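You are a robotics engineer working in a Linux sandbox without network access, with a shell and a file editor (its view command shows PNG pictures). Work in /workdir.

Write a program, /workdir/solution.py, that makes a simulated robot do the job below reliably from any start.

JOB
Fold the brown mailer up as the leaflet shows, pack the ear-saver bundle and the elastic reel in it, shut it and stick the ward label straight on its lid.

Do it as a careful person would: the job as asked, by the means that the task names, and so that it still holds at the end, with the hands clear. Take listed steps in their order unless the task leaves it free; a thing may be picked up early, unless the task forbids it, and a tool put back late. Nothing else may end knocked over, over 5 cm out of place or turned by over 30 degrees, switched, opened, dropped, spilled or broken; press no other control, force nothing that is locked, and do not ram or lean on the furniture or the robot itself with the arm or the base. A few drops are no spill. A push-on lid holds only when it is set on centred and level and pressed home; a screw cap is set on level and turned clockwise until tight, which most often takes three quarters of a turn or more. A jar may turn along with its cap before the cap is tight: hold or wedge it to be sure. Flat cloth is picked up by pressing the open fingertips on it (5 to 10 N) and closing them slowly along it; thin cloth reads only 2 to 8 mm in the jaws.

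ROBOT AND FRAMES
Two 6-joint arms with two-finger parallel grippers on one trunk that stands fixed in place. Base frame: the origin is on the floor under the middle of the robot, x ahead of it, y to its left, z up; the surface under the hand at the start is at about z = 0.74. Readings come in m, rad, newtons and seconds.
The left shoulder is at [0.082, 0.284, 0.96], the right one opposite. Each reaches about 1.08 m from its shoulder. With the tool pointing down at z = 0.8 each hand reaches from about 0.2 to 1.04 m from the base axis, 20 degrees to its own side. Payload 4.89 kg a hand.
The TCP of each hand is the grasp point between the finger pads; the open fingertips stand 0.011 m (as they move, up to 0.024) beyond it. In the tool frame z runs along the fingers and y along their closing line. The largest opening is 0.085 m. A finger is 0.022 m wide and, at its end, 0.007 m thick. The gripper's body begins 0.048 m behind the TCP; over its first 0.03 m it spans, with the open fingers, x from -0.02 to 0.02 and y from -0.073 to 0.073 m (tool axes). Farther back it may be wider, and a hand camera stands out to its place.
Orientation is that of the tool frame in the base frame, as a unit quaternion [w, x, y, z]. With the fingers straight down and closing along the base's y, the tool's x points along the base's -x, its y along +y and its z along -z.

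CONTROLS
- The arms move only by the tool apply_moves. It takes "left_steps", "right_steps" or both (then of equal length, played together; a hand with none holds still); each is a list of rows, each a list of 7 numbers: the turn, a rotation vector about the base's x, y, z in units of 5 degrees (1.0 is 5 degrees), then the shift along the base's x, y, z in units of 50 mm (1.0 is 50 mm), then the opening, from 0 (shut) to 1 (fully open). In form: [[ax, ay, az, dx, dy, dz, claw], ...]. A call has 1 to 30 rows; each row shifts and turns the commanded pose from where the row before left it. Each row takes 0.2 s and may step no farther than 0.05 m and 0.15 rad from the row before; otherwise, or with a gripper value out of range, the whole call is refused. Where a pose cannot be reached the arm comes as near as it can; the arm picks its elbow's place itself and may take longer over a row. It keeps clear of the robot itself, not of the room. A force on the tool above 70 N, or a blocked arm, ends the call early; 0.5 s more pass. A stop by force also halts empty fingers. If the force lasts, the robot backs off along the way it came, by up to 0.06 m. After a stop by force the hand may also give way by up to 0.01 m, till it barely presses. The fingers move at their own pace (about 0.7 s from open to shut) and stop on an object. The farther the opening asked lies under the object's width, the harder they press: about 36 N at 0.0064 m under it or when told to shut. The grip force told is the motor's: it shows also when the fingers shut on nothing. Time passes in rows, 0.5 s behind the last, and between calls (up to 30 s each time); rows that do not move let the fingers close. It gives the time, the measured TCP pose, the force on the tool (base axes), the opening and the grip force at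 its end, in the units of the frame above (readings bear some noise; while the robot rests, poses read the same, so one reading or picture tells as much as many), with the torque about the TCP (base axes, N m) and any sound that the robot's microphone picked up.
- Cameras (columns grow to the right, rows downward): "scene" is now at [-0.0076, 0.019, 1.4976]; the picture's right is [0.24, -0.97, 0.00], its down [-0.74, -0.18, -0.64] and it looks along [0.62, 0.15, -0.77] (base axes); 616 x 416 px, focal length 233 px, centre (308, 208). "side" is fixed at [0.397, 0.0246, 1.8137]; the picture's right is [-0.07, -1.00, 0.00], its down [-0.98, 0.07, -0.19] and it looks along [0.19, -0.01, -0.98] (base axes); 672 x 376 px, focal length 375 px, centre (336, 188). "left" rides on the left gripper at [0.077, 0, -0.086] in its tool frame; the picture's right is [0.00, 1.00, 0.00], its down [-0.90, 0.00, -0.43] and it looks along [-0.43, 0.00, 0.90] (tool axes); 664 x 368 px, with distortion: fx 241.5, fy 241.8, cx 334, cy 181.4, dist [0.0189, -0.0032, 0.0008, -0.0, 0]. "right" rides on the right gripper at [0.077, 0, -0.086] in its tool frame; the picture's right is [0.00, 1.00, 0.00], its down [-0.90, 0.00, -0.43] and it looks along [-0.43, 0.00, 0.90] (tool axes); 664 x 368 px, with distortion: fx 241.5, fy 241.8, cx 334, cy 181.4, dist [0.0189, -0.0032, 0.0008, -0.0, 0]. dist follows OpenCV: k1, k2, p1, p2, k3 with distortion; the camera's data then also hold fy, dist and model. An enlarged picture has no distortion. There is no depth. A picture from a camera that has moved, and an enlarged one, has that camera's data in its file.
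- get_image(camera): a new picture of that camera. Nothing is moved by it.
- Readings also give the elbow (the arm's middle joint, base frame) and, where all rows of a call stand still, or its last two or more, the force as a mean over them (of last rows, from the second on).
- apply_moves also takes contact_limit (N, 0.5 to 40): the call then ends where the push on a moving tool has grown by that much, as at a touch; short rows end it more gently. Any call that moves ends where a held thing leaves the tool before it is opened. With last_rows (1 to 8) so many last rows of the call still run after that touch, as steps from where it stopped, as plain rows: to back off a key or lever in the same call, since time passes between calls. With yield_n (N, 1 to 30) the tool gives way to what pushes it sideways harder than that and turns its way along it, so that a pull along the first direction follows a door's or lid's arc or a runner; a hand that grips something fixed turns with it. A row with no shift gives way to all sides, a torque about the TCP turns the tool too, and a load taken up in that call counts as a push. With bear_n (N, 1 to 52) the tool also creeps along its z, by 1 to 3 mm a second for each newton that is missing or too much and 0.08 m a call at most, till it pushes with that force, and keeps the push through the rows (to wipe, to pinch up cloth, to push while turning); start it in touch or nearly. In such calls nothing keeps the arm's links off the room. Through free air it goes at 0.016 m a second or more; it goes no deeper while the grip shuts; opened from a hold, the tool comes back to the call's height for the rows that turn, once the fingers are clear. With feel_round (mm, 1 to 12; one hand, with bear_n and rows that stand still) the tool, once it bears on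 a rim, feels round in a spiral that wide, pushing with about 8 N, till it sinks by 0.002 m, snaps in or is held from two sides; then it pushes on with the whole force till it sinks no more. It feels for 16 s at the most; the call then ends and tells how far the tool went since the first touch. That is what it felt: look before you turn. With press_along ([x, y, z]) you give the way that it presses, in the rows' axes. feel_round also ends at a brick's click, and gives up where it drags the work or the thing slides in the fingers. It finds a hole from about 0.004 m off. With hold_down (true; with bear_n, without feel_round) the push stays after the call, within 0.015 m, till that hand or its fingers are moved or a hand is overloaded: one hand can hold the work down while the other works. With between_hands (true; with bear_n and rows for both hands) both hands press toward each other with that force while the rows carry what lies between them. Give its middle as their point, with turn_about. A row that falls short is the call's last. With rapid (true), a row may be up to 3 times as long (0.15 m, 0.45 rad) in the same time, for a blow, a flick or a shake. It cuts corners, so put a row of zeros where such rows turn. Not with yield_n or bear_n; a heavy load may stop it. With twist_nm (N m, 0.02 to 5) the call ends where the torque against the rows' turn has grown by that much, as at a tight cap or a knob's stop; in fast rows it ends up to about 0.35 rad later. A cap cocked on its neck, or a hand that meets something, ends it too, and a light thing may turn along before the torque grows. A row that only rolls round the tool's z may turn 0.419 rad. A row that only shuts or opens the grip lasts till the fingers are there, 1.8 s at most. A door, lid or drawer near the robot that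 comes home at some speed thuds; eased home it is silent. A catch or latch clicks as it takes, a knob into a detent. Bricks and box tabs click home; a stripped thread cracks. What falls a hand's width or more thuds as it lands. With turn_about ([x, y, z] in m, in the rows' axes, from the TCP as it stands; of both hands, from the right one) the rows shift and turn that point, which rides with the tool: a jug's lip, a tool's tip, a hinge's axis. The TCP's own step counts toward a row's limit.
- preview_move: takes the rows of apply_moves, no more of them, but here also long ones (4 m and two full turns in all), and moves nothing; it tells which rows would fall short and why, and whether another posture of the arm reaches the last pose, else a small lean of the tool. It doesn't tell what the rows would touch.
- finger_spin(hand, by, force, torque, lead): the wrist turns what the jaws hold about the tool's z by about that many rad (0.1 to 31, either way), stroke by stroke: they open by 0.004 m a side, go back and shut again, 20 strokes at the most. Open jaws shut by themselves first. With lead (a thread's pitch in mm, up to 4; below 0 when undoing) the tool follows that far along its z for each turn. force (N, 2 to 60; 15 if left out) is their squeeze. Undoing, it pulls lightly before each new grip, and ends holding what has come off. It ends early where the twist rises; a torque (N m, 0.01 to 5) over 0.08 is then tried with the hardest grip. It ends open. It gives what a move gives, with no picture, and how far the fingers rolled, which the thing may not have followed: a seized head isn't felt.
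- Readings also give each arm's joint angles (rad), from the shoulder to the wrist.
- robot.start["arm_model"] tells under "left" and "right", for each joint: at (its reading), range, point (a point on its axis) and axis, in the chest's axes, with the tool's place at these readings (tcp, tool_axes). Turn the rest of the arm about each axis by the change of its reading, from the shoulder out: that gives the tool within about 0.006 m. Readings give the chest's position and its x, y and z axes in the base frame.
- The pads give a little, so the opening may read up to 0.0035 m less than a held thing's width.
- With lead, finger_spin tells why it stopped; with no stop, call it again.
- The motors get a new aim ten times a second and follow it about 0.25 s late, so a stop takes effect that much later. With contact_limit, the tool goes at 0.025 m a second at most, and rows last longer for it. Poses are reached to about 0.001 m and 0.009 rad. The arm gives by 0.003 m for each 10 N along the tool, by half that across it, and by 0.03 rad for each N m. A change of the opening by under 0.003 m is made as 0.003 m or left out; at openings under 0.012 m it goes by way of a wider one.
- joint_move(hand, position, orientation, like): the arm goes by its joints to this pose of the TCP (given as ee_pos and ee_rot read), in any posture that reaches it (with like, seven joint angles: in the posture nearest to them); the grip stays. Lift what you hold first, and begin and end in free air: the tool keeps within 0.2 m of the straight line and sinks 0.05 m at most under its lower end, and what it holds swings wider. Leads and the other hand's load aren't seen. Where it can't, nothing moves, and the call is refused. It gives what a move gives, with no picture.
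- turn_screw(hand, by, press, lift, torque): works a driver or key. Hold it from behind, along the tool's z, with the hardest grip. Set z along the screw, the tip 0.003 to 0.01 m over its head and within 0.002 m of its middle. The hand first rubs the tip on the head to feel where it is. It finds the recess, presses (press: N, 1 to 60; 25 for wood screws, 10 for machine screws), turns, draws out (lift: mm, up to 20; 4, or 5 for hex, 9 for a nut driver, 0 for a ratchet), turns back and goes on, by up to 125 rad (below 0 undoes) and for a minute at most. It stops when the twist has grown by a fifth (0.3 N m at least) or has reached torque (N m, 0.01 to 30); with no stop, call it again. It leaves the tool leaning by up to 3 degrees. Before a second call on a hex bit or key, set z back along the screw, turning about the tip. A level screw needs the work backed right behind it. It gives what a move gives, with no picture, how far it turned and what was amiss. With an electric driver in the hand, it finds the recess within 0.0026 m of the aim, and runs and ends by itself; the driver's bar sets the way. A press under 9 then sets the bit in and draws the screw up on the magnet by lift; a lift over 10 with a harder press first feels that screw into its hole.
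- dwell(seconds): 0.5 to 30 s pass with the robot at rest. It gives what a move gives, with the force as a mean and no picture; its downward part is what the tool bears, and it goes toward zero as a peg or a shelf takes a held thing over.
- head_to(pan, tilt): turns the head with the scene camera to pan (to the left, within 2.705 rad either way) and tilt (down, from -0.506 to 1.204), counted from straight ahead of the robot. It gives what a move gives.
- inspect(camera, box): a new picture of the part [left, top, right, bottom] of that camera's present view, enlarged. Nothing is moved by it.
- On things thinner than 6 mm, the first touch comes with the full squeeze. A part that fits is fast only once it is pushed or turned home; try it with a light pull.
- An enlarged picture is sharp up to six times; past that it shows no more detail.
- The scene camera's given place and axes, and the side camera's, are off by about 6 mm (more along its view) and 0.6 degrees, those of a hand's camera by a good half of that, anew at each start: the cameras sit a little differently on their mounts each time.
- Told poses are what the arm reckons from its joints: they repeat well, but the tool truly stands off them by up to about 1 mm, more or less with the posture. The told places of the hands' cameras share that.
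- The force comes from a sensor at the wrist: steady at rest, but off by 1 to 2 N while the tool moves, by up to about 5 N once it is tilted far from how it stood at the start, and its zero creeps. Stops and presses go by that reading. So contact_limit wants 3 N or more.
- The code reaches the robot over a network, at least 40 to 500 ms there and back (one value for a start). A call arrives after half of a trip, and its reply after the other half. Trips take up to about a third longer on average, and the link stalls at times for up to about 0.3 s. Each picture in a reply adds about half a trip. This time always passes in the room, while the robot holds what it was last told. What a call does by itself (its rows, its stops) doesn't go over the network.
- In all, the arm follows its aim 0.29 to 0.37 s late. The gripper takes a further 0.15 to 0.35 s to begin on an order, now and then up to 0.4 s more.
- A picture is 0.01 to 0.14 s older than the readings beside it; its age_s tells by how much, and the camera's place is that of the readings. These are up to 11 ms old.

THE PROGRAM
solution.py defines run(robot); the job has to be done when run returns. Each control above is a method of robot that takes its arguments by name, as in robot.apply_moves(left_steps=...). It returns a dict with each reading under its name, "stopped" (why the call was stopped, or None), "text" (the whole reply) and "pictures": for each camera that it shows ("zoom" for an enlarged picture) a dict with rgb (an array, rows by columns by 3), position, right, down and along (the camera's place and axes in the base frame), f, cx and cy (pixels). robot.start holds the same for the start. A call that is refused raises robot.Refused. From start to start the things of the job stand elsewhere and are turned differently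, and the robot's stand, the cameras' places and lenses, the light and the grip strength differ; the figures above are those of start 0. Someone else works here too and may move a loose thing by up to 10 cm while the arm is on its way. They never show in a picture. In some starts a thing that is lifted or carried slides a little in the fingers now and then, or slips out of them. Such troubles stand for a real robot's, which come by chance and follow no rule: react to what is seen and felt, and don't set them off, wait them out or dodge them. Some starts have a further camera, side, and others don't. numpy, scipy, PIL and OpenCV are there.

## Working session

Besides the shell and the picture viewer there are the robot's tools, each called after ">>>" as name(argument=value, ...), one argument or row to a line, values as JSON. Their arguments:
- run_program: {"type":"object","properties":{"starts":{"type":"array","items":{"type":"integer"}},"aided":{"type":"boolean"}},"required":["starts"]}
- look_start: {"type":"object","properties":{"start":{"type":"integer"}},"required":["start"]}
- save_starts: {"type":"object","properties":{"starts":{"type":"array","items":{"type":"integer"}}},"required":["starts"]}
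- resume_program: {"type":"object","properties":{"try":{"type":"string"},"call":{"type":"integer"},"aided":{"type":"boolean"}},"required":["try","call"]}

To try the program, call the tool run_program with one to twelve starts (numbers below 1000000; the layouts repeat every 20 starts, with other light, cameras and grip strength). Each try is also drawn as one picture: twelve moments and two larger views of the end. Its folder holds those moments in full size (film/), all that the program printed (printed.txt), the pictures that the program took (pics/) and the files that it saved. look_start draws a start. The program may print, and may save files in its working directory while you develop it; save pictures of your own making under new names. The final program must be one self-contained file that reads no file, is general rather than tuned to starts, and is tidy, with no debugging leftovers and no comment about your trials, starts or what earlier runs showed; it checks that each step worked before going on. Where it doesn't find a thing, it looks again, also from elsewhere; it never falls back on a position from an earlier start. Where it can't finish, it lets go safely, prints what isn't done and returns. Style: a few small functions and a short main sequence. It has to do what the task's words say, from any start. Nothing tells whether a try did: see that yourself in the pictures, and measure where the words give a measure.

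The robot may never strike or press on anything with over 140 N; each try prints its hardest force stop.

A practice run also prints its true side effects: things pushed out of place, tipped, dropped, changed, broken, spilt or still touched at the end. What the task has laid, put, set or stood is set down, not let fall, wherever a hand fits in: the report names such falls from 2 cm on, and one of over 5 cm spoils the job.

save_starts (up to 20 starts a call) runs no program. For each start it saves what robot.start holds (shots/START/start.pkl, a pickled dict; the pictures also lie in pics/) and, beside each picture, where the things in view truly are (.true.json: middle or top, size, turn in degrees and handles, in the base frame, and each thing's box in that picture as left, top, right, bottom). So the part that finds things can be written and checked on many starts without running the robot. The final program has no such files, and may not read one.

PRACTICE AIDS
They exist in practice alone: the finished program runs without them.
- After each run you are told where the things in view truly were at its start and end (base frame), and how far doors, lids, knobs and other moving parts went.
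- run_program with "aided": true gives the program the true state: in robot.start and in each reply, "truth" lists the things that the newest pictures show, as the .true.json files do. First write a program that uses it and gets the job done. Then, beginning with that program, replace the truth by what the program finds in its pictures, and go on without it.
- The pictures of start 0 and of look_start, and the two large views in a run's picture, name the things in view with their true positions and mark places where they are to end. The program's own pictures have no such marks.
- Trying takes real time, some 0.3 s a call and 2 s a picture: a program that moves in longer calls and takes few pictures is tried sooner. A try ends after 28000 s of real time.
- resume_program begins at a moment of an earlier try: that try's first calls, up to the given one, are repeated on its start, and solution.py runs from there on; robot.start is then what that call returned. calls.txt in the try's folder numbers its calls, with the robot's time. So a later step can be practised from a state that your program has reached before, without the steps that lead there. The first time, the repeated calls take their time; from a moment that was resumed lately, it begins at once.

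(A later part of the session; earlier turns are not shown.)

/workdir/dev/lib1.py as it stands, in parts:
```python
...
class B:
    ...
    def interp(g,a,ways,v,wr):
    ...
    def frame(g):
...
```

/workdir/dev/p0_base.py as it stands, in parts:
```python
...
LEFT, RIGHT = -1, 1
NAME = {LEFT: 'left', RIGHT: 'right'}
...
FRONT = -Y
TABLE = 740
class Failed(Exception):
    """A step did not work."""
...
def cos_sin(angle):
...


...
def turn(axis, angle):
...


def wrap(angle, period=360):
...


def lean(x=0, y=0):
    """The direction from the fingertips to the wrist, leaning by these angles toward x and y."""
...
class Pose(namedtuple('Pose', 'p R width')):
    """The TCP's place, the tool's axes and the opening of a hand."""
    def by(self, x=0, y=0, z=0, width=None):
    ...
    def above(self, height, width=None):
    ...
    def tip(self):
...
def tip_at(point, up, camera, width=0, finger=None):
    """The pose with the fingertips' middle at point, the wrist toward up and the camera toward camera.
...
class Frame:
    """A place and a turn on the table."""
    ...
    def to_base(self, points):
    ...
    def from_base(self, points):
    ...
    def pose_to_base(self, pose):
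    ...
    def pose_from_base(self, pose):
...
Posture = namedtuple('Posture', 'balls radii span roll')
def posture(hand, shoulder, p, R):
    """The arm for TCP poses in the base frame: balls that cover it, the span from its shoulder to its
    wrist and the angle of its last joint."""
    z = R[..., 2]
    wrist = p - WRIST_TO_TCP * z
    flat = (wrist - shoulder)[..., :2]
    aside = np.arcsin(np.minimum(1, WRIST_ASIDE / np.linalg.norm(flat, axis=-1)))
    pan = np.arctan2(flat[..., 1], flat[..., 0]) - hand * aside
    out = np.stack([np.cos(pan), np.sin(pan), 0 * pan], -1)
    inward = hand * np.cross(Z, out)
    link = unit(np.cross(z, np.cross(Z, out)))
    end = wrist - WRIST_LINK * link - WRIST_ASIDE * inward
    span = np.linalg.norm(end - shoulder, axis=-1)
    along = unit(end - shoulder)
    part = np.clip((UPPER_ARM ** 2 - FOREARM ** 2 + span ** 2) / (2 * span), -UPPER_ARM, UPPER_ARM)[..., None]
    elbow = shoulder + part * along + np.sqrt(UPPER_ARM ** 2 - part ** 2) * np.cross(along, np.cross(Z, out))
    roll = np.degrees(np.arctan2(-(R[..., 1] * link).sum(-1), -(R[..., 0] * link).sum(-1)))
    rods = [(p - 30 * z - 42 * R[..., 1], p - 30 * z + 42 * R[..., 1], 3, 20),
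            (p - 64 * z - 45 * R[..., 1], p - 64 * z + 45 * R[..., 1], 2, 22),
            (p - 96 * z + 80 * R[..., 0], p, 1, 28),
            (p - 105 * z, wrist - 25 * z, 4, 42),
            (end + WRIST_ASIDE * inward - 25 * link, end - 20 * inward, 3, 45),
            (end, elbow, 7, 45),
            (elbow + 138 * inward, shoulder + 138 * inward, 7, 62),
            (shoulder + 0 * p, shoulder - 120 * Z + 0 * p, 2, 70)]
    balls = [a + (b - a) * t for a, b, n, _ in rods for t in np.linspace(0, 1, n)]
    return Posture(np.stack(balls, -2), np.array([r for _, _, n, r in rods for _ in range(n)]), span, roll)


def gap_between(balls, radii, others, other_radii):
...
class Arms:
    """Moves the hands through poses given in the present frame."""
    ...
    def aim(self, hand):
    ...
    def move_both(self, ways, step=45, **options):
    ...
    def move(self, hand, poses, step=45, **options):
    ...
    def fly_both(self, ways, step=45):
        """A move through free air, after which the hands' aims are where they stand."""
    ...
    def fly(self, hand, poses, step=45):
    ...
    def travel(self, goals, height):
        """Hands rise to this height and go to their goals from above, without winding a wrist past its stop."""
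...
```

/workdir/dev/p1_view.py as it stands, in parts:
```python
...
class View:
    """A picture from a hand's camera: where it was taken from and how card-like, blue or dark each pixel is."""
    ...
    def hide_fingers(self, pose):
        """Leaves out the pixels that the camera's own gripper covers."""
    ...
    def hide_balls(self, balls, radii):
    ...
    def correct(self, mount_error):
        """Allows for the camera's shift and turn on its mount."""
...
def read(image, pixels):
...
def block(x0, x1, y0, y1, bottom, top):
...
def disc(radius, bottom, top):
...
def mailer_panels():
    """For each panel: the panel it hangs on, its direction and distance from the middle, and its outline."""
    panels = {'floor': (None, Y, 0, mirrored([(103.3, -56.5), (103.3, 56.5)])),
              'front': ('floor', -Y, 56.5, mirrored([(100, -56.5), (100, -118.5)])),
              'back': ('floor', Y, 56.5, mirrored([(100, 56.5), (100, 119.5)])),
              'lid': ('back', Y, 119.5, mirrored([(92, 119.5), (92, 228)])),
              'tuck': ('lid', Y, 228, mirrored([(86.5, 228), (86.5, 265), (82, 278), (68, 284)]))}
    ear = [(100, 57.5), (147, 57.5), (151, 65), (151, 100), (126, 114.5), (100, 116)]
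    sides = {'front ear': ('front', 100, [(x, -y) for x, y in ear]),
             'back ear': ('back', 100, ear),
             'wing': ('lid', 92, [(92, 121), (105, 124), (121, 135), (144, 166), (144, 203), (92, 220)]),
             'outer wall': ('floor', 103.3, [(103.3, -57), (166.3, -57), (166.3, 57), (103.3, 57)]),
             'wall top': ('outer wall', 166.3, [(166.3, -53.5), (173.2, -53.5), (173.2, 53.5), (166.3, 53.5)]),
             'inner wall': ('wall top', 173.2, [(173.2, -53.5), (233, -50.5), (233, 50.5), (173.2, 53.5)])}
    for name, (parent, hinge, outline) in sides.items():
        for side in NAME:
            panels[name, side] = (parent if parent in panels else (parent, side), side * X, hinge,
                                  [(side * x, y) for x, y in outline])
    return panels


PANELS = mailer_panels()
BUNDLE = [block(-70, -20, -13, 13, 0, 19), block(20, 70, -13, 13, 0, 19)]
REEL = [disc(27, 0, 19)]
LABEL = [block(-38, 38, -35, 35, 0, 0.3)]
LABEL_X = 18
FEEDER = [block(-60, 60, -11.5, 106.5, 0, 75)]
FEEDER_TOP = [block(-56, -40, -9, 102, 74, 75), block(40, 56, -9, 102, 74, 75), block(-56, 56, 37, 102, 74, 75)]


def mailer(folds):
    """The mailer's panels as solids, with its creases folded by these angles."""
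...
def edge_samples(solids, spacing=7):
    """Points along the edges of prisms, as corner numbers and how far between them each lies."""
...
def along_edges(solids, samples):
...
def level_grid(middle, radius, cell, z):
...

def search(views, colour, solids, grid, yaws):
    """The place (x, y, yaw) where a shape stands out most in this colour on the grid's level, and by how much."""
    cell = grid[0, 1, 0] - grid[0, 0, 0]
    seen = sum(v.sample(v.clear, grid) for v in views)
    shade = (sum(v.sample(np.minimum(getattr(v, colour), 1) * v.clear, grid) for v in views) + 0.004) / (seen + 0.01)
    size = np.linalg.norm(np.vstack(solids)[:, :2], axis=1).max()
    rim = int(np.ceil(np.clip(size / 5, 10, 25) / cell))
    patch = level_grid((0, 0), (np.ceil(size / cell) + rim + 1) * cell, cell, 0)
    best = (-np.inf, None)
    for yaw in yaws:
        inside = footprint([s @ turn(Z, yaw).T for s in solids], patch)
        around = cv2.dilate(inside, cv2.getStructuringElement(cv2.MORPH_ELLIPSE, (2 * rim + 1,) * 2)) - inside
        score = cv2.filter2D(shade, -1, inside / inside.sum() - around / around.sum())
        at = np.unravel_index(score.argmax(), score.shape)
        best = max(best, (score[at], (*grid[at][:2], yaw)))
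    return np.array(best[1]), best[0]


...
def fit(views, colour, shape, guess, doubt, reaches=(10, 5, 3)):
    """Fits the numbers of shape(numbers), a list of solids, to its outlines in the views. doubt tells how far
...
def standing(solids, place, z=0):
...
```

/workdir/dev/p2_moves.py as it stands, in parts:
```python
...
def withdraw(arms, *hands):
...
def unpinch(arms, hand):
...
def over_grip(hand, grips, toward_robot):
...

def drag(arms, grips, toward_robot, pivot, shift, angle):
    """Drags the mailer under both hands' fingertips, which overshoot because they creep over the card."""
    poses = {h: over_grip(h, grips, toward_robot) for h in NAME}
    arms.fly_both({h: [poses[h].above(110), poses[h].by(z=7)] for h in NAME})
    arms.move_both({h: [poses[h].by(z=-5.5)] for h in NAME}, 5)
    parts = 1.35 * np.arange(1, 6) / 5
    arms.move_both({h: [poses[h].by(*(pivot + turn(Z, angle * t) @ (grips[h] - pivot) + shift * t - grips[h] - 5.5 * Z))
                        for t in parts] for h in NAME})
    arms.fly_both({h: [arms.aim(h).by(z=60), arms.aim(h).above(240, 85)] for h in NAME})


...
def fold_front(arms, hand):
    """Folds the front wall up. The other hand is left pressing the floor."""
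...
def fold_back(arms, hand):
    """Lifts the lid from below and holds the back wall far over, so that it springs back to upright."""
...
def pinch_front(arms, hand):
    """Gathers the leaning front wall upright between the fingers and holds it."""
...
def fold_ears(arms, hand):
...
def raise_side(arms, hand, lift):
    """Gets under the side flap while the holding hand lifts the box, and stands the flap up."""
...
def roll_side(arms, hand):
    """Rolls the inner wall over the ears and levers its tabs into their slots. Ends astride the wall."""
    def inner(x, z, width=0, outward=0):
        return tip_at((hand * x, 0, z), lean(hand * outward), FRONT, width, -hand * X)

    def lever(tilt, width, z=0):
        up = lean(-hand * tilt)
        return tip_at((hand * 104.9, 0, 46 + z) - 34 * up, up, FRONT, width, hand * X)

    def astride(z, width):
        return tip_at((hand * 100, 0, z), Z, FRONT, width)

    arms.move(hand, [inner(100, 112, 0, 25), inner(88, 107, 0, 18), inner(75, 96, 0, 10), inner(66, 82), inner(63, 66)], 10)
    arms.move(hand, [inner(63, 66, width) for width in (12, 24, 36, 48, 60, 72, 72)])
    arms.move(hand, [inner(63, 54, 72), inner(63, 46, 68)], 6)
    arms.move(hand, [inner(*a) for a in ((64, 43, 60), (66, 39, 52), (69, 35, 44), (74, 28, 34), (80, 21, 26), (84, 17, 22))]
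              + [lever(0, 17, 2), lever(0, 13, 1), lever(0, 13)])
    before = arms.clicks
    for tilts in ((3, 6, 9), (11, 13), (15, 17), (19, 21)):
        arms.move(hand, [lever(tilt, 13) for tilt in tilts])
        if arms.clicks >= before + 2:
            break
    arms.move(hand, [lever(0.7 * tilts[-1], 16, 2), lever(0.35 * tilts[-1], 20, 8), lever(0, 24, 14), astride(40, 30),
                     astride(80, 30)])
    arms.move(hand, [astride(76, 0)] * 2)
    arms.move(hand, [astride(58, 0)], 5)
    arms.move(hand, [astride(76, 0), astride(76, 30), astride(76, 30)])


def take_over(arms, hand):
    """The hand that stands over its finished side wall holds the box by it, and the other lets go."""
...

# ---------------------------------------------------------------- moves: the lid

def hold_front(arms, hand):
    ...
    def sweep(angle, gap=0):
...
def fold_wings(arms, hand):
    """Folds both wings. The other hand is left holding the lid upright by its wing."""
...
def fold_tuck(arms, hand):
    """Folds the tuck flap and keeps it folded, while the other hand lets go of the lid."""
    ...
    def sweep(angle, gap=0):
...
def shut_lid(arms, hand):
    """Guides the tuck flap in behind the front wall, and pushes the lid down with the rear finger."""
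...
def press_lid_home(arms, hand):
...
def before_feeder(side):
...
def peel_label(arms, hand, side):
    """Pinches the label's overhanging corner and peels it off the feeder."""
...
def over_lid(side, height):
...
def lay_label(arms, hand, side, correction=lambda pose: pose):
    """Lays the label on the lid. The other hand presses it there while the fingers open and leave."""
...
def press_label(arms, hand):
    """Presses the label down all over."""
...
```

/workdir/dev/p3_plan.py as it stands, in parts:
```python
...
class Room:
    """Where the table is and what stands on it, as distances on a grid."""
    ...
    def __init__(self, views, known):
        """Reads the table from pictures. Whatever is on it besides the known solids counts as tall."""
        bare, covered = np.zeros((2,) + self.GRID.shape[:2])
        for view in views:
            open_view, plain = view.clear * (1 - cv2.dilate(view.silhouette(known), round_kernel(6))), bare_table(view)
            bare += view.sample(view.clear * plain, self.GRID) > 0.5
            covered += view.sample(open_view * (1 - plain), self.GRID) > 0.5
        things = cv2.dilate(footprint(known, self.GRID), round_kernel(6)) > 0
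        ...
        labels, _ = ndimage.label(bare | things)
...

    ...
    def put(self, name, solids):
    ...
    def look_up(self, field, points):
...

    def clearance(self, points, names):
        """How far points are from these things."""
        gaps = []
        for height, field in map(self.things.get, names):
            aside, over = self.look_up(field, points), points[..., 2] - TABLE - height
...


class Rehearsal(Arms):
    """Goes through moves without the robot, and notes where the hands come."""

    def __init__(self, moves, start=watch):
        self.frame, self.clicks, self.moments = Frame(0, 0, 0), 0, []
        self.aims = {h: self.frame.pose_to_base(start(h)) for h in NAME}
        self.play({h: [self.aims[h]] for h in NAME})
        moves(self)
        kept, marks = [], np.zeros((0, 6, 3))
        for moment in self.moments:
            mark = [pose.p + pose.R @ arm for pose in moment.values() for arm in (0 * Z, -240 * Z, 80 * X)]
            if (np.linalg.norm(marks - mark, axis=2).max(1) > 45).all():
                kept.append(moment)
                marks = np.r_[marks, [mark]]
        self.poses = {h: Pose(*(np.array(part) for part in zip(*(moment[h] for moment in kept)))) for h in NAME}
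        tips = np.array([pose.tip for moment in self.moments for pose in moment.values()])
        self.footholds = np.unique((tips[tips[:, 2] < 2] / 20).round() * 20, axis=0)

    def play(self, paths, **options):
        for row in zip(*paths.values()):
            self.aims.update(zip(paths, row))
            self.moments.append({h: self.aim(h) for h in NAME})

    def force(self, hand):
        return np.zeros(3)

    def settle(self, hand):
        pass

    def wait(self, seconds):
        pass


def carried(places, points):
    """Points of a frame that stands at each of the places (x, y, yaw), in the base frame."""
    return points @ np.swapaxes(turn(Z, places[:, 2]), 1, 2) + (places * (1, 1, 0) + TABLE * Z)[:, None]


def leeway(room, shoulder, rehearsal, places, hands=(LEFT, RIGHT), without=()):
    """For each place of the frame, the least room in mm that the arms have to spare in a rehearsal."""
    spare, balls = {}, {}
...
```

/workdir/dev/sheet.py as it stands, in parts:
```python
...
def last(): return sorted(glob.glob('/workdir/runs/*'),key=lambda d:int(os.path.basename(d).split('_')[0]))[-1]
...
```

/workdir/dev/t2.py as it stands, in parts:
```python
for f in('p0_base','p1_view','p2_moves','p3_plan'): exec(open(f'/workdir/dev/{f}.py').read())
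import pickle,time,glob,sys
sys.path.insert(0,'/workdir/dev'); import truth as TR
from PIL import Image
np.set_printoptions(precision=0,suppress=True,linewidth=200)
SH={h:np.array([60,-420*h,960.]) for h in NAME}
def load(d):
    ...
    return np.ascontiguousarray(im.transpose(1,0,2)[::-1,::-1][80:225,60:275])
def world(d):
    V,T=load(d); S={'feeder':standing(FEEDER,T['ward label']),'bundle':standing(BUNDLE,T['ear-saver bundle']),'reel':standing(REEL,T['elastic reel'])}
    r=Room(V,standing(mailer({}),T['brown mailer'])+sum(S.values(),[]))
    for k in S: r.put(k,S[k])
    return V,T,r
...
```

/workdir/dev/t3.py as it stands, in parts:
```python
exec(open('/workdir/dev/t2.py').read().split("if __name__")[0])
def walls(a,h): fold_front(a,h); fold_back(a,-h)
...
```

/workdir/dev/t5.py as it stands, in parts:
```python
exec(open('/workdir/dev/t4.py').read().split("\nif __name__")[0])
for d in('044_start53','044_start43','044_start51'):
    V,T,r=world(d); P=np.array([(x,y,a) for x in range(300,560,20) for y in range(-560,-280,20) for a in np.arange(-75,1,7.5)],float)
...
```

```bash
cd /workdir; python - <<'E'
s=open('dev/p3_plan.py').read()
i=s.index('class Rehearsal')
s=s[:i]+'''class Rehearsal(Arms):
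    """Goes through moves without the robot, to tell how much room the arms would have to spare."""

    def __init__(self, shoulder, start, moves=None):
        self.shoulder, self.frame, self.clicks, self.aims, self.moments = shoulder, Frame(0, 0, 0), 0, {}, []
        self.play({h: [self.frame.pose_to_base(pose)] for h, pose in start.items()})
        if moves:
            moves(self)
        kept, marks = [], np.zeros((0, 3 * len(start), 3))
        for moment in self.moments:
            mark = [pose.p + pose.R @ arm for pose in moment.values() for arm in (0 * Z, -240 * Z, 80 * X)]
            if (np.linalg.norm(marks - mark, axis=2).max(1) > 45).all():
                kept.append(moment)
                marks = np.r_[marks, [mark]]
        self.poses = {h: Pose(*map(np.array, zip(*(moment[h] for moment in kept)))) for h in start}
        self.tips = np.unique(np.round([pose.tip / 15 for moment in self.moments for pose in moment.values()]) * 15, axis=0)

    def play(self, paths, **options):
        for row in zip(*paths.values()):
            self.aims.update(zip(paths, row))
            self.moments.append({h: self.aim(h) for h in self.aims})

    def force(self, hand):
        return np.zeros(3)

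    def settle(self, hand):
        pass

    def wait(self, seconds):
        pass

    def postures(self, places):
        return {h: posture(h, self.shoulder[h], carried(places, poses.p), turn(Z, places[:, 2])[:, None] @ poses.R)
                for h, poses in self.poses.items()}

    def leeway(self, room, places, ignoring=()):
        """For each place of the frame, the least room in mm that is left anywhere."""
        arms, places = self.postures(np.atleast_2d(places)), np.atleast_2d(places)
        spare = [room.look_up(room.support, carried(places, self.tips[self.tips[:, 2] < 5])) - 5]
        for hand, (balls, radii, span, roll) in arms.items():
            spare += [790 - span, span - 185, 2 * (175 - np.abs(roll)),
                      gap_between(balls[..., :13, :], radii[:13], balls[..., -9:, :], radii[-9:]) - 20,
                      (room.clearance(balls[..., :-9, :], ignoring) - radii[:-9]).min(-1) - 5]
            if -hand in arms:
                spare.append(gap_between(balls, radii, arms[-hand].balls[..., 10:, :], radii[10:]) - 25)
        self.spare = spare
        return np.concatenate(spare, axis=1).min(1)

    def low_parts(self, place):
        """Solids that cover where the hands come near the table."""
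        arms = self.postures(place[None]).values()
        return [ball * (1, 1, 0) + disc(radius, TABLE, TABLE + 20) for arm in arms for balls in arm.balls[0]
                for ball, radius in zip(balls, arm.radii) if ball[2] - radius < TABLE + 35]


def carried(places, points):
    """Points of a frame that stands at each of the places (x, y, yaw), in the base frame."""
    return points @ np.swapaxes(turn(Z, places[:, 2]), 1, 2) + (places * (1, 1, 0) + TABLE * Z)[:, None]


def outline(solids):
    points = along_edges(solids, edge_samples(solids))
    return points[np.unique((points / 22).round(), axis=0, return_index=True)[1]]


Slide = namedtuple('Slide', 'worth leeway way')


class Slides:
    """The places to which the mailer can be slid from where it is, and the effort that it takes."""
    PIVOT, STEPS = np.array([0, 50, 0]), np.array([20, 20, 7.5])
    LATTICE = np.moveaxis(np.mgrid[-16:17, -16:17, -24:25], 0, -1)

    def __init__(self, room, frame, solids, ignoring):
        pivots = self.LATTICE.reshape(-1, 3) * self.STEPS + (*frame.to_base(self.PIVOT)[:2], frame.yaw)
        self.places, points = pivots - turn(Z, pivots[:, 2]) @ self.PIVOT, outline(solids)
        self.spare = np.concatenate([np.minimum(
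            room.clearance(carried(part, points), ignoring).min(1),
            room.look_up(room.support, carried(part, block(-60, 60, 0, 80, 0, 0))).min(1))
            for part in np.array_split(self.places, 60)])
        toll = np.interp(self.spare, (-20, 5, 30), (2000, 120, 20)).reshape(self.LATTICE.shape[:3])
        self.effort = np.where(self.LATTICE.any(-1), np.inf, 0)
        for _ in range(70):
            self.effort = np.minimum(self.effort, ndimage.minimum_filter(self.effort, 3) + toll
                                     + 0.1 * np.linalg.norm(self.LATTICE, axis=-1))

    def best(self, leeway):
        """The slide to the place where leeway(places) is best for the effort."""
        def worth(spare, effort):
            return np.interp(spare, (-500, 4, 18), (-1500, 4, 18)) - 10 * (effort > 0) - effort / 60

        effort = self.effort.ravel()
        hope = worth(self.spare + 5, effort)
        best = (-np.inf, 0, 0)
        for part in np.array_split(np.argsort(-hope)[:12000], 200):
            if hope[part[0]] < best[0]:
                break
            spare = np.minimum(leeway(self.places[part]), self.spare[part] + 5)
            best = max(best, *zip(worth(spare, effort[part]), spare, part))
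        return Slide(*best[:2], self.way_to(best[2]))

    def way_to(self, number):
        """The places from the present one to this one, in straight stretches of at most five steps."""
        shape = self.effort.shape
        way, spare = [np.array(np.unravel_index(number, shape))], self.spare.reshape(shape)
        while self.effort[tuple(way[0])] > 0:
            near = (way[0] + np.argwhere(np.ones((3, 3, 3))) - 1).clip(0, np.subtract(shape, 1))
            way.insert(0, near[self.effort[tuple(near.T)].argmin()])

        def least(cells):
            return min(15, spare[tuple(np.round(cells).astype(int).T)].min())

        corners = [0]
        while corners[-1] < len(way) - 1:
            i = corners[-1]
            corners.append(max(k for k in range(i + 1, min(i + 6, len(way)))
                               if least(np.linspace(way[i], way[k], k - i + 1)) >= least(way[i:k + 1])))
        return self.places.reshape(*shape, 3)[tuple(np.array(way)[corners].T)]


'''
s=s.replace('''    def clearance(self, points, names):
        """How far points are from these things."""
        gaps = []
        for height, field in map(self.things.get, names):''','''    def clearance(self, points, ignoring=()):
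        """How far points are from the things that stand on the table."""
        gaps = []
        for height, field in map(self.things.get, set(self.things) - set(ignoring)):''')
open('dev/p3_plan.py','w').write(s)
s=open('dev/p0_base.py').read()
s=s.replace("    return Posture(np.stack(balls, -2), np.array([r for _, _, n, r in rods for _ in range(n)]), span, roll)","    return Posture(np.stack(balls, -2).astype('f'), np.array([r for *_, n, r in rods for _ in range(n)], 'f'), span, roll)")
open('dev/p0_base.py','w').write(s)
s=open('dev/p1_view.py').read()
s=s.replace('''def search(views, colour, solids, grid, yaws):''','''def search(views, colour, solids, grid, yaws, allowed=1):''').replace("inside / inside.sum() - around / around.sum())","inside / inside.sum() - around / around.sum()) * allowed")
s=s.replace('''BUNDLE = [block(-70, -20, -13, 13, 0, 19), block(20, 70, -13, 13, 0, 19)]
REEL = [disc(27, 0, 19)]
''','''Thing = namedtuple('Thing', 'colour solids marks level yaws')
''').replace('''FEEDER = [block(-60, 60, -11.5, 106.5, 0, 75)]
FEEDER_TOP = [block(-56, -40, -9, 102, 74, 75), block(40, 56, -9, 102, 74, 75), block(-56, 56, 37, 102, 74, 75)]
''','''BLUE_ENDS = [block(-70, -20, -13, 13, 0, 19), block(20, 70, -13, 13, 0, 19)]
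FEEDER_TOP = [block(-56, -40, -9, 102, 74, 75), block(40, 56, -9, 102, 74, 75), block(-56, 56, 37, 102, 74, 75)]
THINGS = {'bundle': Thing('blue', BLUE_ENDS, BLUE_ENDS, 10, range(0, 180, 10)),
          'reel': Thing('dark', [disc(27, 0, 19)], [disc(27, 0, 19)], 10, [0]),
          'feeder': Thing('dark', [block(-60, 60, -11.5, 106.5, 0, 75)], FEEDER_TOP, 75, range(0, 360, 6))}
ITEMS = ('bundle', 'reel')
''')
open('dev/p1_view.py','w').write(s)
s=open('dev/p2_moves.py').read()
s=s.replace('''def drag(arms, grips,''','''def slide(arms, hand, way):
    """Slides the mailer through these places by its front wall."""
    pinch_front(arms, hand)
    poses = {hand: arms.aim(hand).by(z=5.5), -hand: arms.aim(-hand)}
    arms.move(hand, [poses[hand]], 5)
    for a, b in zip(way, way[1:]):
        frames = [Frame(*place) for place in np.linspace(a, b, 8)[1:]]
        arms.move_both({h: [arms.frame.pose_from_base(f.pose_to_base(poses[h])) for f in frames] for h in NAME})
        arms.frame = frames[-1]
    unpinch(arms, hand)


def drag(arms, grips,''')
s=s.replace('''# ---------------------------------------------------------------- moves: the lid
''','''# ---------------------------------------------------------------- moves: packing

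GRIPS = {'bundle': (26, 54, 10), 'reel': (54, 80, 6)}  # width, opening and height of the fingertips


def grip_pose(item, place):
    """The open fingers round an item that lies at this place of the frame, with the camera along its x."""
    width, opening, height = GRIPS[item]
    return tip_at((*place[:2], height), Z, (*cos_sin(place[2]), 0), width).by(width=opening)


def packing_pose(item, hand):
    width = GRIPS[item][0]
    if item == 'bundle':
        return tip_at((0, -25, 14), lean(0, 6), hand * X, width).by(width=width - 8)
    return tip_at((0, 19, 10), lean(0, -12), FRONT, width).by(width=width - 8)


def over_box(item, hand):
    return packing_pose(item, hand).above(100).by(y=-12)


def set_down(arms, hand, pose):
    """Lowers what the hand holds till it touches, and lets go of it."""
    arms.fly(hand, [pose.by(z=22)], 25)
    arms.move(hand, [pose.by(z=-3)], 5, contact_limit=4)
    pose = arms.aim(hand)
    arms.move(hand, [pose.by(width=pose.width + 18)] * 2)
    arms.fly(hand, [Pose(pose.p - 85 * pose.R[:, 2], pose.R, pose.width + 18)])


# ---------------------------------------------------------------- moves: the lid
''')
open('dev/p2_moves.py','w').write(s)
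E
cat > dev/p4_bench.py <<'E'
# ---------------------------------------------------------------- the bench: what lies where

class Bench:
    """Keeps track of the mailer and the things round it, and moves them to make room."""

    def __init__(self, arms):
        self.arms, self.room = arms, None
        self.mount_errors = {h: np.zeros(6) for h in NAME}
        self.folds, self.places = {}, {}

    def look(self, *hands):
        """New pictures from these hands' cameras, with the robot's own parts left out."""
        views, arms = [], self.arms
        for hand in hands:
            view = View(arms.robot.get_image(camera=NAME[hand])['pictures'][NAME[hand]], hand, self.mount_errors[hand])
            view.hide_fingers(arms.measured(hand))
            for h in NAME:
                arm, first = posture(h, arms.shoulder[h], *arms.measured(h)[:2]), 10 * (h == hand)
                view.hide_balls(arm.balls[first:], arm.radii[first:])
            views.append(view)
        return views

    def find(self, name, views, around, radius):
        """Looks for a thing on the table, and notes where it is. Returns whether it was seen."""
        thing = THINGS[name]
        grid = level_grid(around, radius, 3, TABLE + thing.level)
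        place, contrast = search(views, thing.colour, thing.marks, grid, thing.yaws, self.room.look_up(self.room.support, grid) > -10)
        if contrast < 0.4:
            return False
        place, agreement = fit(views, thing.colour, lambda n: standing(thing.solids, n), place, (8, 8, 8), (6, 3))
        self.places[name] = place
        self.room.put(name, standing(thing.solids, place))
        return True

    def survey(self):
        """Finds the blank, the things and the free table from high above, moving on until all are seen."""
        arms, blank, views = self.arms, mailer({}), []
        middle = np.mean([arms.aim(h).tip[1] for h in NAME])
        for shift in (0, -np.sign(middle + 200) * 200, np.sign(middle + 200) * 120):
            for x, z, tilt in ((400, 470, 0), (500, 490, -25)):
                arms.travel({h: tip_at((x, middle + shift - h * 270, z), lean(tilt), -X, 85) for h in NAME}, 400)
                views += self.look(*NAME)
            place, contrast = search(views, 'brown', blank, level_grid((600, middle), 800, 5, TABLE), range(0, 360, 4))
            if contrast < 0.45:
                continue
            place, _ = fit(views, 'brown', lambda n: standing(blank, n), place, (10, 10, 3))
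            self.room = Room(views, standing(blank, place))
            if all([self.find(name, views, place, 700) for name in THINGS]):
                known = {name: standing(THINGS[name].solids, self.places[name]) for name in THINGS}
                self.room, arms.frame = Room(views, sum(known.values(), standing(blank, place))), Frame(*place)
                for name, solids in known.items():
                    self.room.put(name, solids)
                return
        raise Failed('not all things were found')

    def calibrate(self):
        """Finds how the cameras sit on their mounts, from pictures of the flat blank."""
        views, blank = [], mailer({})
        for poses in calibration_poses():
            self.arms.fly_both({h: [pose] for h, pose in poses.items()})
            views += self.look(*NAME)

        def shape(numbers):
            self.mount_errors = {LEFT: numbers[3:9], RIGHT: numbers[9:]}
            for view in views:
                view.correct(self.mount_errors[view.hand])
            return standing(blank, numbers)

        start = sweep(views, 'brown', lambda n: standing(blank, n), self.arms.frame.place, (100, 100, 25))
        numbers, _ = fit(views, 'brown', shape, [*start] + [0] * 12, [10, 10, 3] + [3, 3, 3, 0.4, 0.4, 0.4] * 2, (8, 4, 3))
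        shape(numbers)
        self.arms.frame = Frame(*numbers[:3])

    def measure(self, hands, *creases):
        """Finds where the mailer lies and how far these creases are folded, from where the hands stand."""
        views = self.look(*hands)

        def shape(numbers):
            return standing(mailer({**self.folds, **dict(zip(creases, numbers[3:]))}), numbers)

        guess, results = [*self.arms.frame.place, *(self.folds.get(c, 0) for c in creases)], []
        for spans in ((15, 15, 4), (120, 120, 30)):
            start = sweep(views, 'brown', shape, guess, [*spans] + [80] * len(creases))
            results.append(fit(views, 'brown', shape, start, [8, 8, 3] + [10] * len(creases), (6, 4, 3)))
            if results[-1][1] > 0.7:
                break
        numbers, agreement = max(results, key=lambda result: result[1])
        if agreement < 0.35:
            raise Failed('the mailer does not look as it should')
        self.arms.frame = Frame(*numbers[:3])
        self.folds.update(zip(creases, numbers[3:]))
        return agreement

    def leeway(self, start, moves=None, ignoring=()):
        """The room that is left in moves from these poses, while the other hand stays where it is."""
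        start = {h: start.get(h, self.arms.aim(h)) for h in NAME}
        return Rehearsal(self.arms.shoulder, start, moves).leeway(self.room, self.arms.frame.place, ignoring)[0]

    def make_room(self, moves, options):
        """Brings the mailer to where there is room for moves(arms, option). Returns the option to take."""
        arms = self.arms
        rehearsals = [Rehearsal(arms.shoulder, {h: watch(h) for h in NAME}, lambda a: moves(a, option)) for option in options]

        def best(ignoring):
            slides = Slides(self.room, arms.frame, mailer(self.folds), ignoring)
            return max(((slides.best(lambda places: r.leeway(self.room, places, ignoring)), r, option)
                        for r, option in zip(rehearsals, options)), key=lambda choice: choice[0].worth)

        for attempt in range(16):
            plan, _, option = best(())
            if plan.worth < -12 and attempt < 3:
                other, rehearsal, _ = best(ITEMS)
                if other.worth > plan.worth + 12 and self.clear_away(other.way, rehearsal):
                    continue
            if len(plan.way) == 1:
                break
            if self.folds:
                self.watch()
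                slide(arms, max(NAME, key=lambda h: self.leeway({}, lambda a: pinch_front(a, h))), plan.way)
            else:
                self.drag_to(Frame(*plan.way[1]))
            self.measure(NAME)
        if plan.leeway < -25:
            raise Failed('there is no room to work')
        self.watch()
        return option

    def watch(self):
        """Brings both hands to where they look at the mailer."""
        away = {h: watch(h) for h in NAME if np.linalg.norm(self.arms.aim(h).p - watch(h).p) > 5}
        if away:
            self.arms.travel(away, 240)

    def drag_to(self, goal):
        """One stroke that drags the flat blank toward a goal, by the pair of spots that leaves most room."""
        arms, pivot = self.arms, Slides.PIVOT
        stroke = (-X @ arms.frame.R, pivot, arms.frame.from_base(goal.to_base(pivot)) - pivot, goal.yaw - arms.frame.yaw)

        def start(grips):
            return {h: over_grip(h, grips, stroke[0]).above(240) for h in NAME}

        choices = [{h: pivot + 3 * Z + h * way * np.array([x, y, 0]) for h in NAME}
                   for x, y in ((150, 0), (120, 120), (120, -120), (60, 135), (60, -135), (0, 140)) for way in (1, -1)]
        grips = max(choices, key=lambda g: min(15, self.leeway(start(g), lambda a: drag(a, g, *stroke)))
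                    + abs(g[LEFT][0]) / 30)
        arms.travel(start(grips), 240)
        self.measure(NAME)
        drag(arms, grips, *stroke)
        arms.frame = goal

    def in_frame(self, place):
        return np.array([*self.arms.frame.from_base((*place[:2], TABLE))[:2], place[2] - self.arms.frame.yaw])

    def ways_to_grip(self, item, place):
        turns = (0, 180) if item == 'bundle' else range(0, 360, 30)
        return [self.in_frame(place + (0, 0, angle)) for angle in turns]

    def pick(self, item):
        """Picks an item up, looking again till it lies still under the fingers. Returns the hand."""
        arms, (width, opening, _) = self.arms, GRIPS[item]
        height = 200
        for _ in range(12):
            seen = self.places[item]
            hand, spot = max(((h, spot) for h in NAME for spot in self.ways_to_grip(item, seen)), key=lambda way:
                             min(40, self.leeway({way[0]: grip_pose(item, way[1]).by(z=15)}, None, [item]))
                             - abs(arms.roll(way[0], grip_pose(item, way[1]))) / 20)
            pose = grip_pose(item, spot)
            if np.linalg.norm(arms.aim(hand).p[:2] - pose.p[:2]) > 25:
                height = max(height, 200)
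                arms.travel({hand: pose.above(height)}, 250)
            else:
                arms.fly(hand, [pose.above(height)])
            if not self.find(item, self.look(hand), seen, 130 + height):
                height = 330
            elif height > 40 or np.linalg.norm(self.places[item][:2] - seen[:2]) > 6:
                height = 40
            else:
                pose = grip_pose(item, min(self.ways_to_grip(item, self.places[item]), key=lambda s: abs(wrap(s[2] - spot[2]))))
                if not arms.move(hand, [pose.above(34), pose], 5, contact_limit=6):
                    arms.move(hand, [pose.by(width=width - 8)] * 3)
                    arms.fly(hand, [pose.by(z=40, width=width - 8)], 15)
                    if self.holds(hand, item):
                        del self.room.things[item]
                        return hand
                    arms.move(hand, [pose.by(z=12, width=width - 8), pose.by(z=12), pose.by(z=12)], 10)
                height = 200
        raise Failed(f'the {item} could not be picked up')

    def holds(self, hand, item):
        return abs(self.arms.measured(hand).width - GRIPS[item][0]) < 5.5

    def clear_away(self, way, rehearsal):
        """Moves the items that lie in the mailer's way or the hands' to a free spot. Returns whether any did."""
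        arms, room, moved = self.arms, self.room, False
        between = [place for a, b in zip(way, way[1:]) for place in np.linspace(a, b, 5)] + [way[-1]]
        needed = sum((standing(mailer(self.folds), place) for place in between), rehearsal.low_parts(way[-1]))
        room.put('needed', [solid * (1, 1, 0) + (0, 0, TABLE + 20) for solid in needed])
        for item in ITEMS:
            place, points = self.places[item], outline(THINGS[item].solids)
            if room.look_up(room.things['needed'][1], carried(place[None], points)).min() > 15:
                continue
            hand = self.pick(item)
            spots = np.mgrid[-400:401:20, -400:401:20, 0:360:30].reshape(3, -1).T + place * (1, 1, 0)
            lying = carried(spots, points)
            spare = np.minimum.reduce([room.clearance(lying).min(1), room.look_up(room.support, lying).min(1) - 10,
                                       Rehearsal(arms.shoulder, {hand: grip_pose(item, (0, 0, 0))}).leeway(room, spots, ['needed'])])
            spot = spots[np.argmax(np.minimum(spare, 45) - np.linalg.norm((spots - place)[:, :2], axis=1) / 40)]
            pose = grip_pose(item, self.in_frame(spot)).by(width=arms.aims[hand].width)
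            arms.travel({hand: pose.above(50)}, 50 if not self.folds else 100)
            set_down(arms, hand, pose)
            arms.fly(hand, [arms.aim(hand).above(240, 85)])
            self.places[item], moved = spot, True
            if not self.find(item, self.look(hand), spot, 400):
                room.put(item, standing(THINGS[item].solids, spot))
        del room.things['needed']
        return moved


E
cat >> dev/p2_moves.py <<'E'
# ---------------------------------------------------------------- moves: whole stages

def calibration_poses():
    return [{h: tip_at((h * x, y, z), Z, FRONT + h * outward * X, 85) for h in NAME}
            for x, y, z, outward in ((190, 40, 270, -0.5), (150, 0, 150, 5), (200, -60, 220, 0.8))]


def wall_moves(arms, hand):
    for poses in calibration_poses():
        arms.fly_both({h: [pose] for h, pose in poses.items()})
    fold_front(arms, hand)
    fold_back(arms, -hand)


def side_moves(arms, first):
    pinch_front(arms, -first)
    for hand in (first, -first):
        fold_ears(arms, hand)
        raise_side(arms, hand, 45 if hand == first else 30)
        roll_side(arms, hand)
        if hand == first:
            take_over(arms, hand)


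def closing_moves(arms, option):
    hand, (label_hand, side), packer = option
    arms.fly(packer, [over_box('bundle', packer), packing_pose('bundle', packer), packing_pose('reel', packer), watch(packer)])
    fold_wings(arms, hand)
    fold_tuck(arms, hand)
    shut_lid(arms, hand)
    press_lid_home(arms, hand)
    arms.fly(label_hand, [over_lid(side, 90)])
    lay_label(arms, label_hand, side)
    press_label(arms, -label_hand)


E
cat > dev/p5_job.py <<'E'
# ---------------------------------------------------------------- the job

def fold_walls(bench):
    """Stands the front and the back wall up."""
    arms = bench.arms
    hand = bench.make_room(wall_moves, (RIGHT, LEFT))
    bench.calibrate()
    for _ in range(4):
        fold_front(arms, hand)
        bench.folds.update(front=65, back=28)
        bench.measure([hand], 'front', 'back')
        if bench.folds['front'] > 45 and bench.folds['back'] > 18:
            break
    else:
        raise Failed('the front wall did not come up')
    for _ in range(3):
        fold_back(arms, -hand)
        bench.folds.update(back=85)
        bench.measure(NAME, 'front', 'back', 'lid')
        if bench.folds['back'] > 76:
            return
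    raise Failed('the back wall does not stay up')


def fold_sides(bench):
    """Folds the ears in and rolls both side walls over them."""
    arms = bench.arms
    first = bench.make_room(side_moves, (LEFT, RIGHT))
    bench.measure(NAME, 'front', 'back')
    pinch_front(arms, -first)
    bench.folds['front'] = 90
    for hand in (first, -first):
        bench.measure([hand], 'back')
        fold_ears(arms, hand)
        clicks = arms.clicks
        raise_side(arms, hand, 45 if hand == first else 30)
        roll_side(arms, hand)
        if arms.clicks == clicks:
            raise Failed(f'the {NAME[hand]} side wall did not click home')
        bench.folds.update({(panel, hand): 90 for panel in ('front ear', 'back ear', 'outer wall', 'wall top', 'inner wall')})
        if hand == first:
            take_over(arms, hand)
    withdraw(arms, -first)
    unpinch(arms, first)
    bench.folds.update(back=90)
    bench.measure(NAME, 'lid', 'tuck')


def ways_to_peel(bench):
    """The hands and corners with which the label can be peeled off, or the best try."""
    def leeway(hand, side):
        rehearsal = Rehearsal(bench.arms.shoulder, {hand: before_feeder(side)}, lambda arms: peel_label(arms, hand, side))
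        return rehearsal.leeway(bench.room, bench.places['feeder'], ['feeder'])[0]

    ways = {(hand, side): leeway(hand, side) for hand in NAME for side in (RIGHT, LEFT)}
    return [way for way in ways if ways[way] >= min(10, max(ways.values()))]


def pack(bench):
    """Brings the box to where it can be packed, shut and labelled, and lays the items in it."""
    arms = bench.arms
    for item in ITEMS:
        bench.room.put(item, standing([disc(85, 0, 19)], bench.places[item]))
    packer = LEFT if bench.in_frame(bench.places['bundle'])[0] < 0 else RIGHT
    bench.closer, bench.peel, _ = bench.make_room(closing_moves, [(h, way, packer) for h in NAME for way in ways_to_peel(bench)])
    for item in ITEMS:
        bench.room.put(item, standing(THINGS[item].solids, bench.places[item]))
    for item in ITEMS:
        for _ in range(4):
            hand = bench.pick(item)
            pose = over_box(item, hand)
            arms.travel({hand: pose.by(x=hand * 230)}, 100)
            arms.fly(hand, [pose], 30)
            if bench.holds(hand, item):
                set_down(arms, hand, packing_pose(item, hand))
            withdraw(arms, hand)
            bench.measure(NAME)
            if bench.find(item, bench.look(*NAME), arms.frame.place, 550) and is_packed(bench, item):
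                break
        else:
            raise Failed(f'the {item} is not in the box')


def is_packed(bench, item):
    x, y, _ = bench.in_frame(bench.places[item])
    return abs(x) < 60 and abs(y) < 45


def shut(bench):
    """Folds wings and tuck flap and shuts the lid with them inside."""
    arms, hand = bench.arms, bench.closer
    fold_wings(arms, hand)
    bench.folds.update({('wing', h): 103 for h in NAME})
    fold_tuck(arms, hand)
    bench.folds.update(tuck=110, lid=4)
    bench.measure([-hand], 'lid', 'tuck')
    shut_lid(arms, hand)
    press_lid_home(arms, hand)
    bench.folds.update(tuck=90, lid=90)
    bench.measure(NAME, 'lid')
    if bench.folds['lid'] < 85:
        raise Failed('the lid does not stay shut')


def stick_label(bench):
    """Peels the label off its feeder and sticks it on the lid."""
    arms, (hand, side), box = bench.arms, bench.peel, bench.arms.frame
    for _ in range(2):
        arms.frame = Frame(*bench.places['feeder'])
        arms.travel({hand: before_feeder(side)}, 200)
        if not bench.find('feeder', bench.look(hand), arms.frame.place, 250):
            raise Failed('the label feeder is not to be seen')
    arms.frame = Frame(*bench.places['feeder'])
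    peel_label(arms, hand, side)
    arms.frame = box
    arms.travel({hand: over_lid(side, 40)}, 170)
    bench.look(-hand, hand)
    lay_label(arms, hand, side)
    press_label(arms, -hand)
    bench.measure(NAME, 'lid')


def let_go(arms):
    """Opens both hands a little and lifts them clear."""
    for hand in NAME:
        arms.settle(hand)
        pose = arms.aim(hand)
        pose = pose.by(width=min(85, pose.width + 20))
        try:
            arms.fly(hand, [pose, pose, Pose(pose.p - 50 * pose.R[:, 2], pose.R, pose.width).above(240)], 20)
        except (Failed, arms.robot.Refused):
            print(f'The {NAME[hand]} hand could not be lifted clear.')


STAGES = [('finding the things', Bench.survey), ('folding front and back wall', fold_walls),
          ('folding the side walls', fold_sides), ('packing', pack), ('shutting the lid', shut),
          ('sticking the label on', stick_label)]


def run(robot):
    bench = Bench(Arms(robot))
    for number, (_, stage) in enumerate(STAGES):
        try:
            stage(bench)
        except (Failed, robot.Refused) as trouble:
            let_go(bench.arms)
            print(f'Stopped: {trouble}. Not done:', ', '.join(name for name, _ in STAGES[number:]) + '.')
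            return
    print('The mailer is folded, packed, shut and labelled.')
E
cat > dev/w.py <<'E'


# ======== dev wrapper: logs, truth, checkpoints
import os,glob,pickle,time,traceback,inspect as _insp
from PIL import Image as _Im
START=int(os.getcwd().split('start')[-1].split('_')[0]); LOG=open('log.txt','w'); TR={}; SEEN=set(); NCALL=[0]; BENCH=[]
def P(*a): print(*a,file=LOG,flush=True)
def V(v,d=0): return '['+' '.join(f'%.{d}f'%x for x in v)+']'
TN={'bundle':'ear-saver bundle','reel':'elastic reel','feeder':'ward label','mailer':'brown mailer'}
def tplace(n):
    t=TR.get(TN[n]); return np.array([t['centre'][0]*1e3,t['centre'][1]*1e3,t['yaw']]) if t and TN[n] in SEEN else None
def angles(): return ' '.join(f"{''.join(x[0] for x in k.split())}={TR[k]['now']:.0f}" for k in sorted(SEEN) if 'now' in TR[k] and abs(TR[k]['now'])>1.5 and not 86<TR[k]['now']<95)
def terr(n,pl,fr):
    t=tplace(n)
    if t is None: return ''
    e=np.array(pl)-t; return 'err'+V([*(np.r_[e[:2],0]@fr.R)[:2],wrap(e[2],{'bundle':180,'reel':1e-3}.get(n,360))],1)+(f" tilt{TR[TN[n]]['tilt']}" if TR[TN[n]]['tilt'] else '')
class Proxy:
    def __init__(s,r): s.r=r; s.start=r.start; s.Refused=r.Refused
    def __getattr__(s,k):
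        f=getattr(s.r,k)
        def g(**kw):
            NCALL[0]+=1; r=f(**kw)
            if k=='get_image':
                for t in r.get('truth') or []: n=t['name'].replace('brown mailer ',''); TR[n]=t; SEEN.add(n)
            else:
                SEEN.clear()
                if r.get('stopped'): P(f'  #{NCALL[0]} STOP',r['stopped'][8:75])
                for l in r['text'].splitlines():
                    if 'heard' in l: P(f'  #{NCALL[0]}',l[:60])
            return r
        return g
def hook(owner,name,after):
    f=getattr(owner,name) if owner else globals()[name]
    def g(*a,**k):
        r=f(*a,**k)
        if not isinstance(a[0],Rehearsal): after(r,*a,**k)
        return r
    setattr(owner,name,g) if owner else globals().__setitem__(name,g)
def peek(tag,arms):
    if not AIDED[0]: return
    arms.robot.get_image(camera='side' if 'side' in CAMS else 'scene'); P(f' #{NCALL[0]} {tag}',angles(),terr('mailer',arms.frame.place,arms.frame))
AIDED=[False]; CAMS=[]
def _keep(r,b,*hands): pickle.dump(dict(frame=b.arms.frame.place,folds=dict(b.folds),mount=b.mount_errors,poses={h:tuple(b.arms.measured(h)) for h in NAME},pics=[(v.hand,v.picture) for v in r],truth={k:TR[k] for k in SEEN}),open(f'look{NCALL[0]:03d}.pkl','wb'))
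_vi=View.__init__
def _vinit(s,picture,*a): _vi(s,picture,*a); s.picture=picture
View.__init__=_vinit
hook(Bench,'look',_keep)
hook(Bench,'measure',lambda r,b,h,*c:P(f'#{NCALL[0]} meas',V(b.arms.frame.place),'q%.2f'%r,terr('mailer',b.arms.frame.place,b.arms.frame),V([b.folds[k] for k in c]) if c else '',angles() if c else ''))
hook(Bench,'calibrate',lambda r,b:P(f'#{NCALL[0]} cal',terr('mailer',b.arms.frame.place,b.arms.frame)))
hook(Bench,'find',lambda r,b,n,*a:P(f'#{NCALL[0]} find',n,V(b.in_frame(b.places[n]))+terr(n,b.places[n],b.arms.frame) if r else 'NOT SEEN'))
hook(Bench,'make_room',lambda r,b,*a:P(f'#{NCALL[0]} room',r))
hook(Bench,'drag_to',lambda r,b,g:P(f'#{NCALL[0]} drag',V(g.place)))
PEEK=['fold_ears','roll_side','fold_wings','shut_lid']
for _n in PEEK: hook(None,_n,lambda r,arms,*a,_n=_n:peek(_n,arms))
def run(robot):
    AIDED[0]='truth' in robot.start; CAMS[:]=robot.start.get('pictures') or ['scene']; px=Proxy(robot); b=Bench(Arms(px)); i0=0; t0=time.time()
    if robot.start['time']>0:
        for f in sorted(glob.glob(f'/workdir/runs/*start{START}*/ck_*.pkl')):
            d=pickle.load(open(f,'rb'))
            if abs(d['time']-robot.start['time'])<0.051 and np.allclose(d['pos'],robot.start['left_ee_pos']+robot.start['right_ee_pos'],atol=3e-4): D=d
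        b.__dict__.update(D['bench']); b.room=Room.__new__(Room); b.room.__dict__.update(D['room']); b.arms.frame=Frame(*D['frame']); b.arms.aims={h:Pose(*p) for h,p in D['aims'].items()}
        NCALL[0]=D['n']; i0=D['i']+1; CAMS[:]=D['cams']
    for i,(name,f) in list(enumerate(STAGES))[i0:]:
        try: f(b)
        except Exception as e:
            P(f'#{NCALL[0]} FAIL',repr(e)[:160],'@',' '.join(x.name for x in traceback.extract_tb(e.__traceback__)[1:] if x.name!='g'),'' if isinstance(e,Failed) else traceback.extract_tb(e.__traceback__)[-1].lineno)
            peek('end',b.arms); let_go(b.arms); break
        b.arms.wait(0.5); r=b.arms.reply
        pickle.dump(dict(i=i,n=NCALL[0],time=r['time'],pos=r['left_ee_pos']+r['right_ee_pos'],bench={k:v for k,v in b.__dict__.items() if k not in('arms','room')},room=b.room.__dict__,frame=b.arms.frame.place,aims={h:tuple(p) for h,p in b.arms.aims.items()},cams=list(CAMS)),open(f'ck_{i}.pkl','wb'))
        P(f'== {i} call {NCALL[0]} t={r["time"]:.0f} wall={time.time()-t0:.0f}')
        if i==globals().get('STOP'): break
E
cat > dev/mkd <<'E'
#!/bin/bash
# dev build: all parts + wrapper; extra python lines as args
cd /workdir/dev; cat p0_base.py p1_view.py p2_moves.py p3_plan.py p4_bench.py p5_job.py w.py > ../solution.py; for l in "$@"; do echo "$l" >> ../solution.py; done; python -m py_compile ../solution.py
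E
chmod +x dev/mkd; dev/mkd "STOP=1"
cat > dev/t6.py <<'E'
import os,sys; os.makedirs('/tmp/x_start0',exist_ok=True); os.chdir('/tmp/x_start0')
for f in('p0_base','p1_view','p2_moves','p3_plan','p4_bench','p5_job'): exec(open(f'/workdir/dev/{f}.py').read())
import pickle,time,glob
sys.path.insert(0,'/workdir/dev'); import truth as TR
src=open('/workdir/dev/t2.py').read(); exec(src[src.index('from PIL'):src.index('def world')])
class Fake(Rehearsal):
    def __init__(s): s.shoulder=SH; s.frame=Frame(0,0,0); s.clicks=0; s.moments=[]; s.aims={h:s.frame.pose_to_base(tip_at((500,-h*270+MID,300),Z,-X,85)) for h in NAME}
    def measured(s,h): return s.aims[h]._replace(width=s.aims[h].width+8)
for d in sys.argv[1:]:
    V,T=load('044_start'+d); MID=(V[0].position+V[1].position)[1]/2; b=Bench(Fake()); it=iter([V[:2],V[2:]]); b.look=lambda *h:next(it); t0=time.time()
    b.survey(); print(d,[b.places[k]-T[n] for k,n in(('bundle','ear-saver bundle'),('reel','elastic reel'),('feeder','ward label'))],b.arms.frame.place-T['brown mailer'])
    b.look=lambda *h:None
    def find(n,v,around,r):
        b.room.put(n,standing(THINGS[n].solids,b.places[n])); print(' ',n,b.places[n],end='') if r==400 else 0; return True
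    b.find=find; last=[0]
    def meas(*a):
        if np.any(last[0]!=b.arms.frame.place): print('',b.arms.frame.place,end='')
        last[0]=b.arms.frame.place
    b.measure=meas
    def rep(mv,o): b.watch(); print(' =>',o,'%.0f'%b.leeway({},lambda a:mv(a,o)),'t%.0f'%(time.time()-t0))
    rep(wall_moves,b.make_room(wall_moves,(1,-1))); b.folds={'front':70,'back':85}
    rep(side_moves,b.make_room(side_moves,(-1,1))); b.folds={'front':90,'back':90,**{(n,s):90 for n in('front ear','back ear','outer wall','wall top','inner wall') for s in NAME}}
    for item in ITEMS: b.room.put(item, standing([disc(85, 0, 19)], b.places[item]))
    print(ways_to_peel(b),end=''); rep(closing_moves,b.make_room(closing_moves,[(h,w,-1) for h in NAME for w in ways_to_peel(b)]))
E
(timeout 560 python dev/t6.py 53 40 > /tmp/o1 2>&1 &  timeout 560 python dev/t6.py 43 51 > /tmp/o2 2>&1; wait); cat /tmp/o1 /tmp/o2 | sed 's/array//g; s/\.//g; s/  */ /g' | cut -c1-260
```

```text
53 [([ 2, 2, -0]), ([ 2, 0, 175]), ([ -5, 2, 359])] [ 0 2 360]
 bundle [240 -89 90] reel [718 -49 150] bundle [240 -89 90] reel [718 -49 150] bundle [240 -89 90] reel [718 -49 150] [ 359 -418 259] [ 367 -299 236] [ 363 -225 244] [ 419 -138 259] [ 439 -118 259] => 1 2 t269
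 [ 439 -284 266] => 1 19 t280
[(1, -1)] [521 -91 251] => (-1, (1, -1), -1) 23 t332
40 [([ 0, 0, -1]), ([-1, -1, 58]), ([ -2, -0, 357])] [ 1 -1 -0]
 [656 119 78] [639 51 40] [609 39 3] [578 68 -35] [593 92 -42] => 1 18 t65
 bundle [712 281 270] reel [547 503 210] [579 114 -72] => -1 13 t214
[(1, 1), (1, -1)] => (-1, (1, 1), -1) 32 t217
Traceback (most recent call last):
 File "/workdir/dev/t6py", line 11, in <module>
 bsurvey(); print(d,[bplaces[k]-T[n] for k,n in(('bundle','ear-saver bundle'),('reel','elastic reel'),('feeder','ward label'))],barmsframeplace-T['brown mailer'])
 ~~~~~~~~^^
 File "<string>", line 42, in survey
 File "/workdir/dev/t6py", line 10, in <lambda>
 V,T=load('044_start'+d); MID=(V[0]position+V[1]position)[1]/2; b=Bench(Fake()); it=iter([V[:2],V[2:]]); blook=lambda *h:next(it); t0=timetime()
 ~~~~^^^^
StopIteration
```

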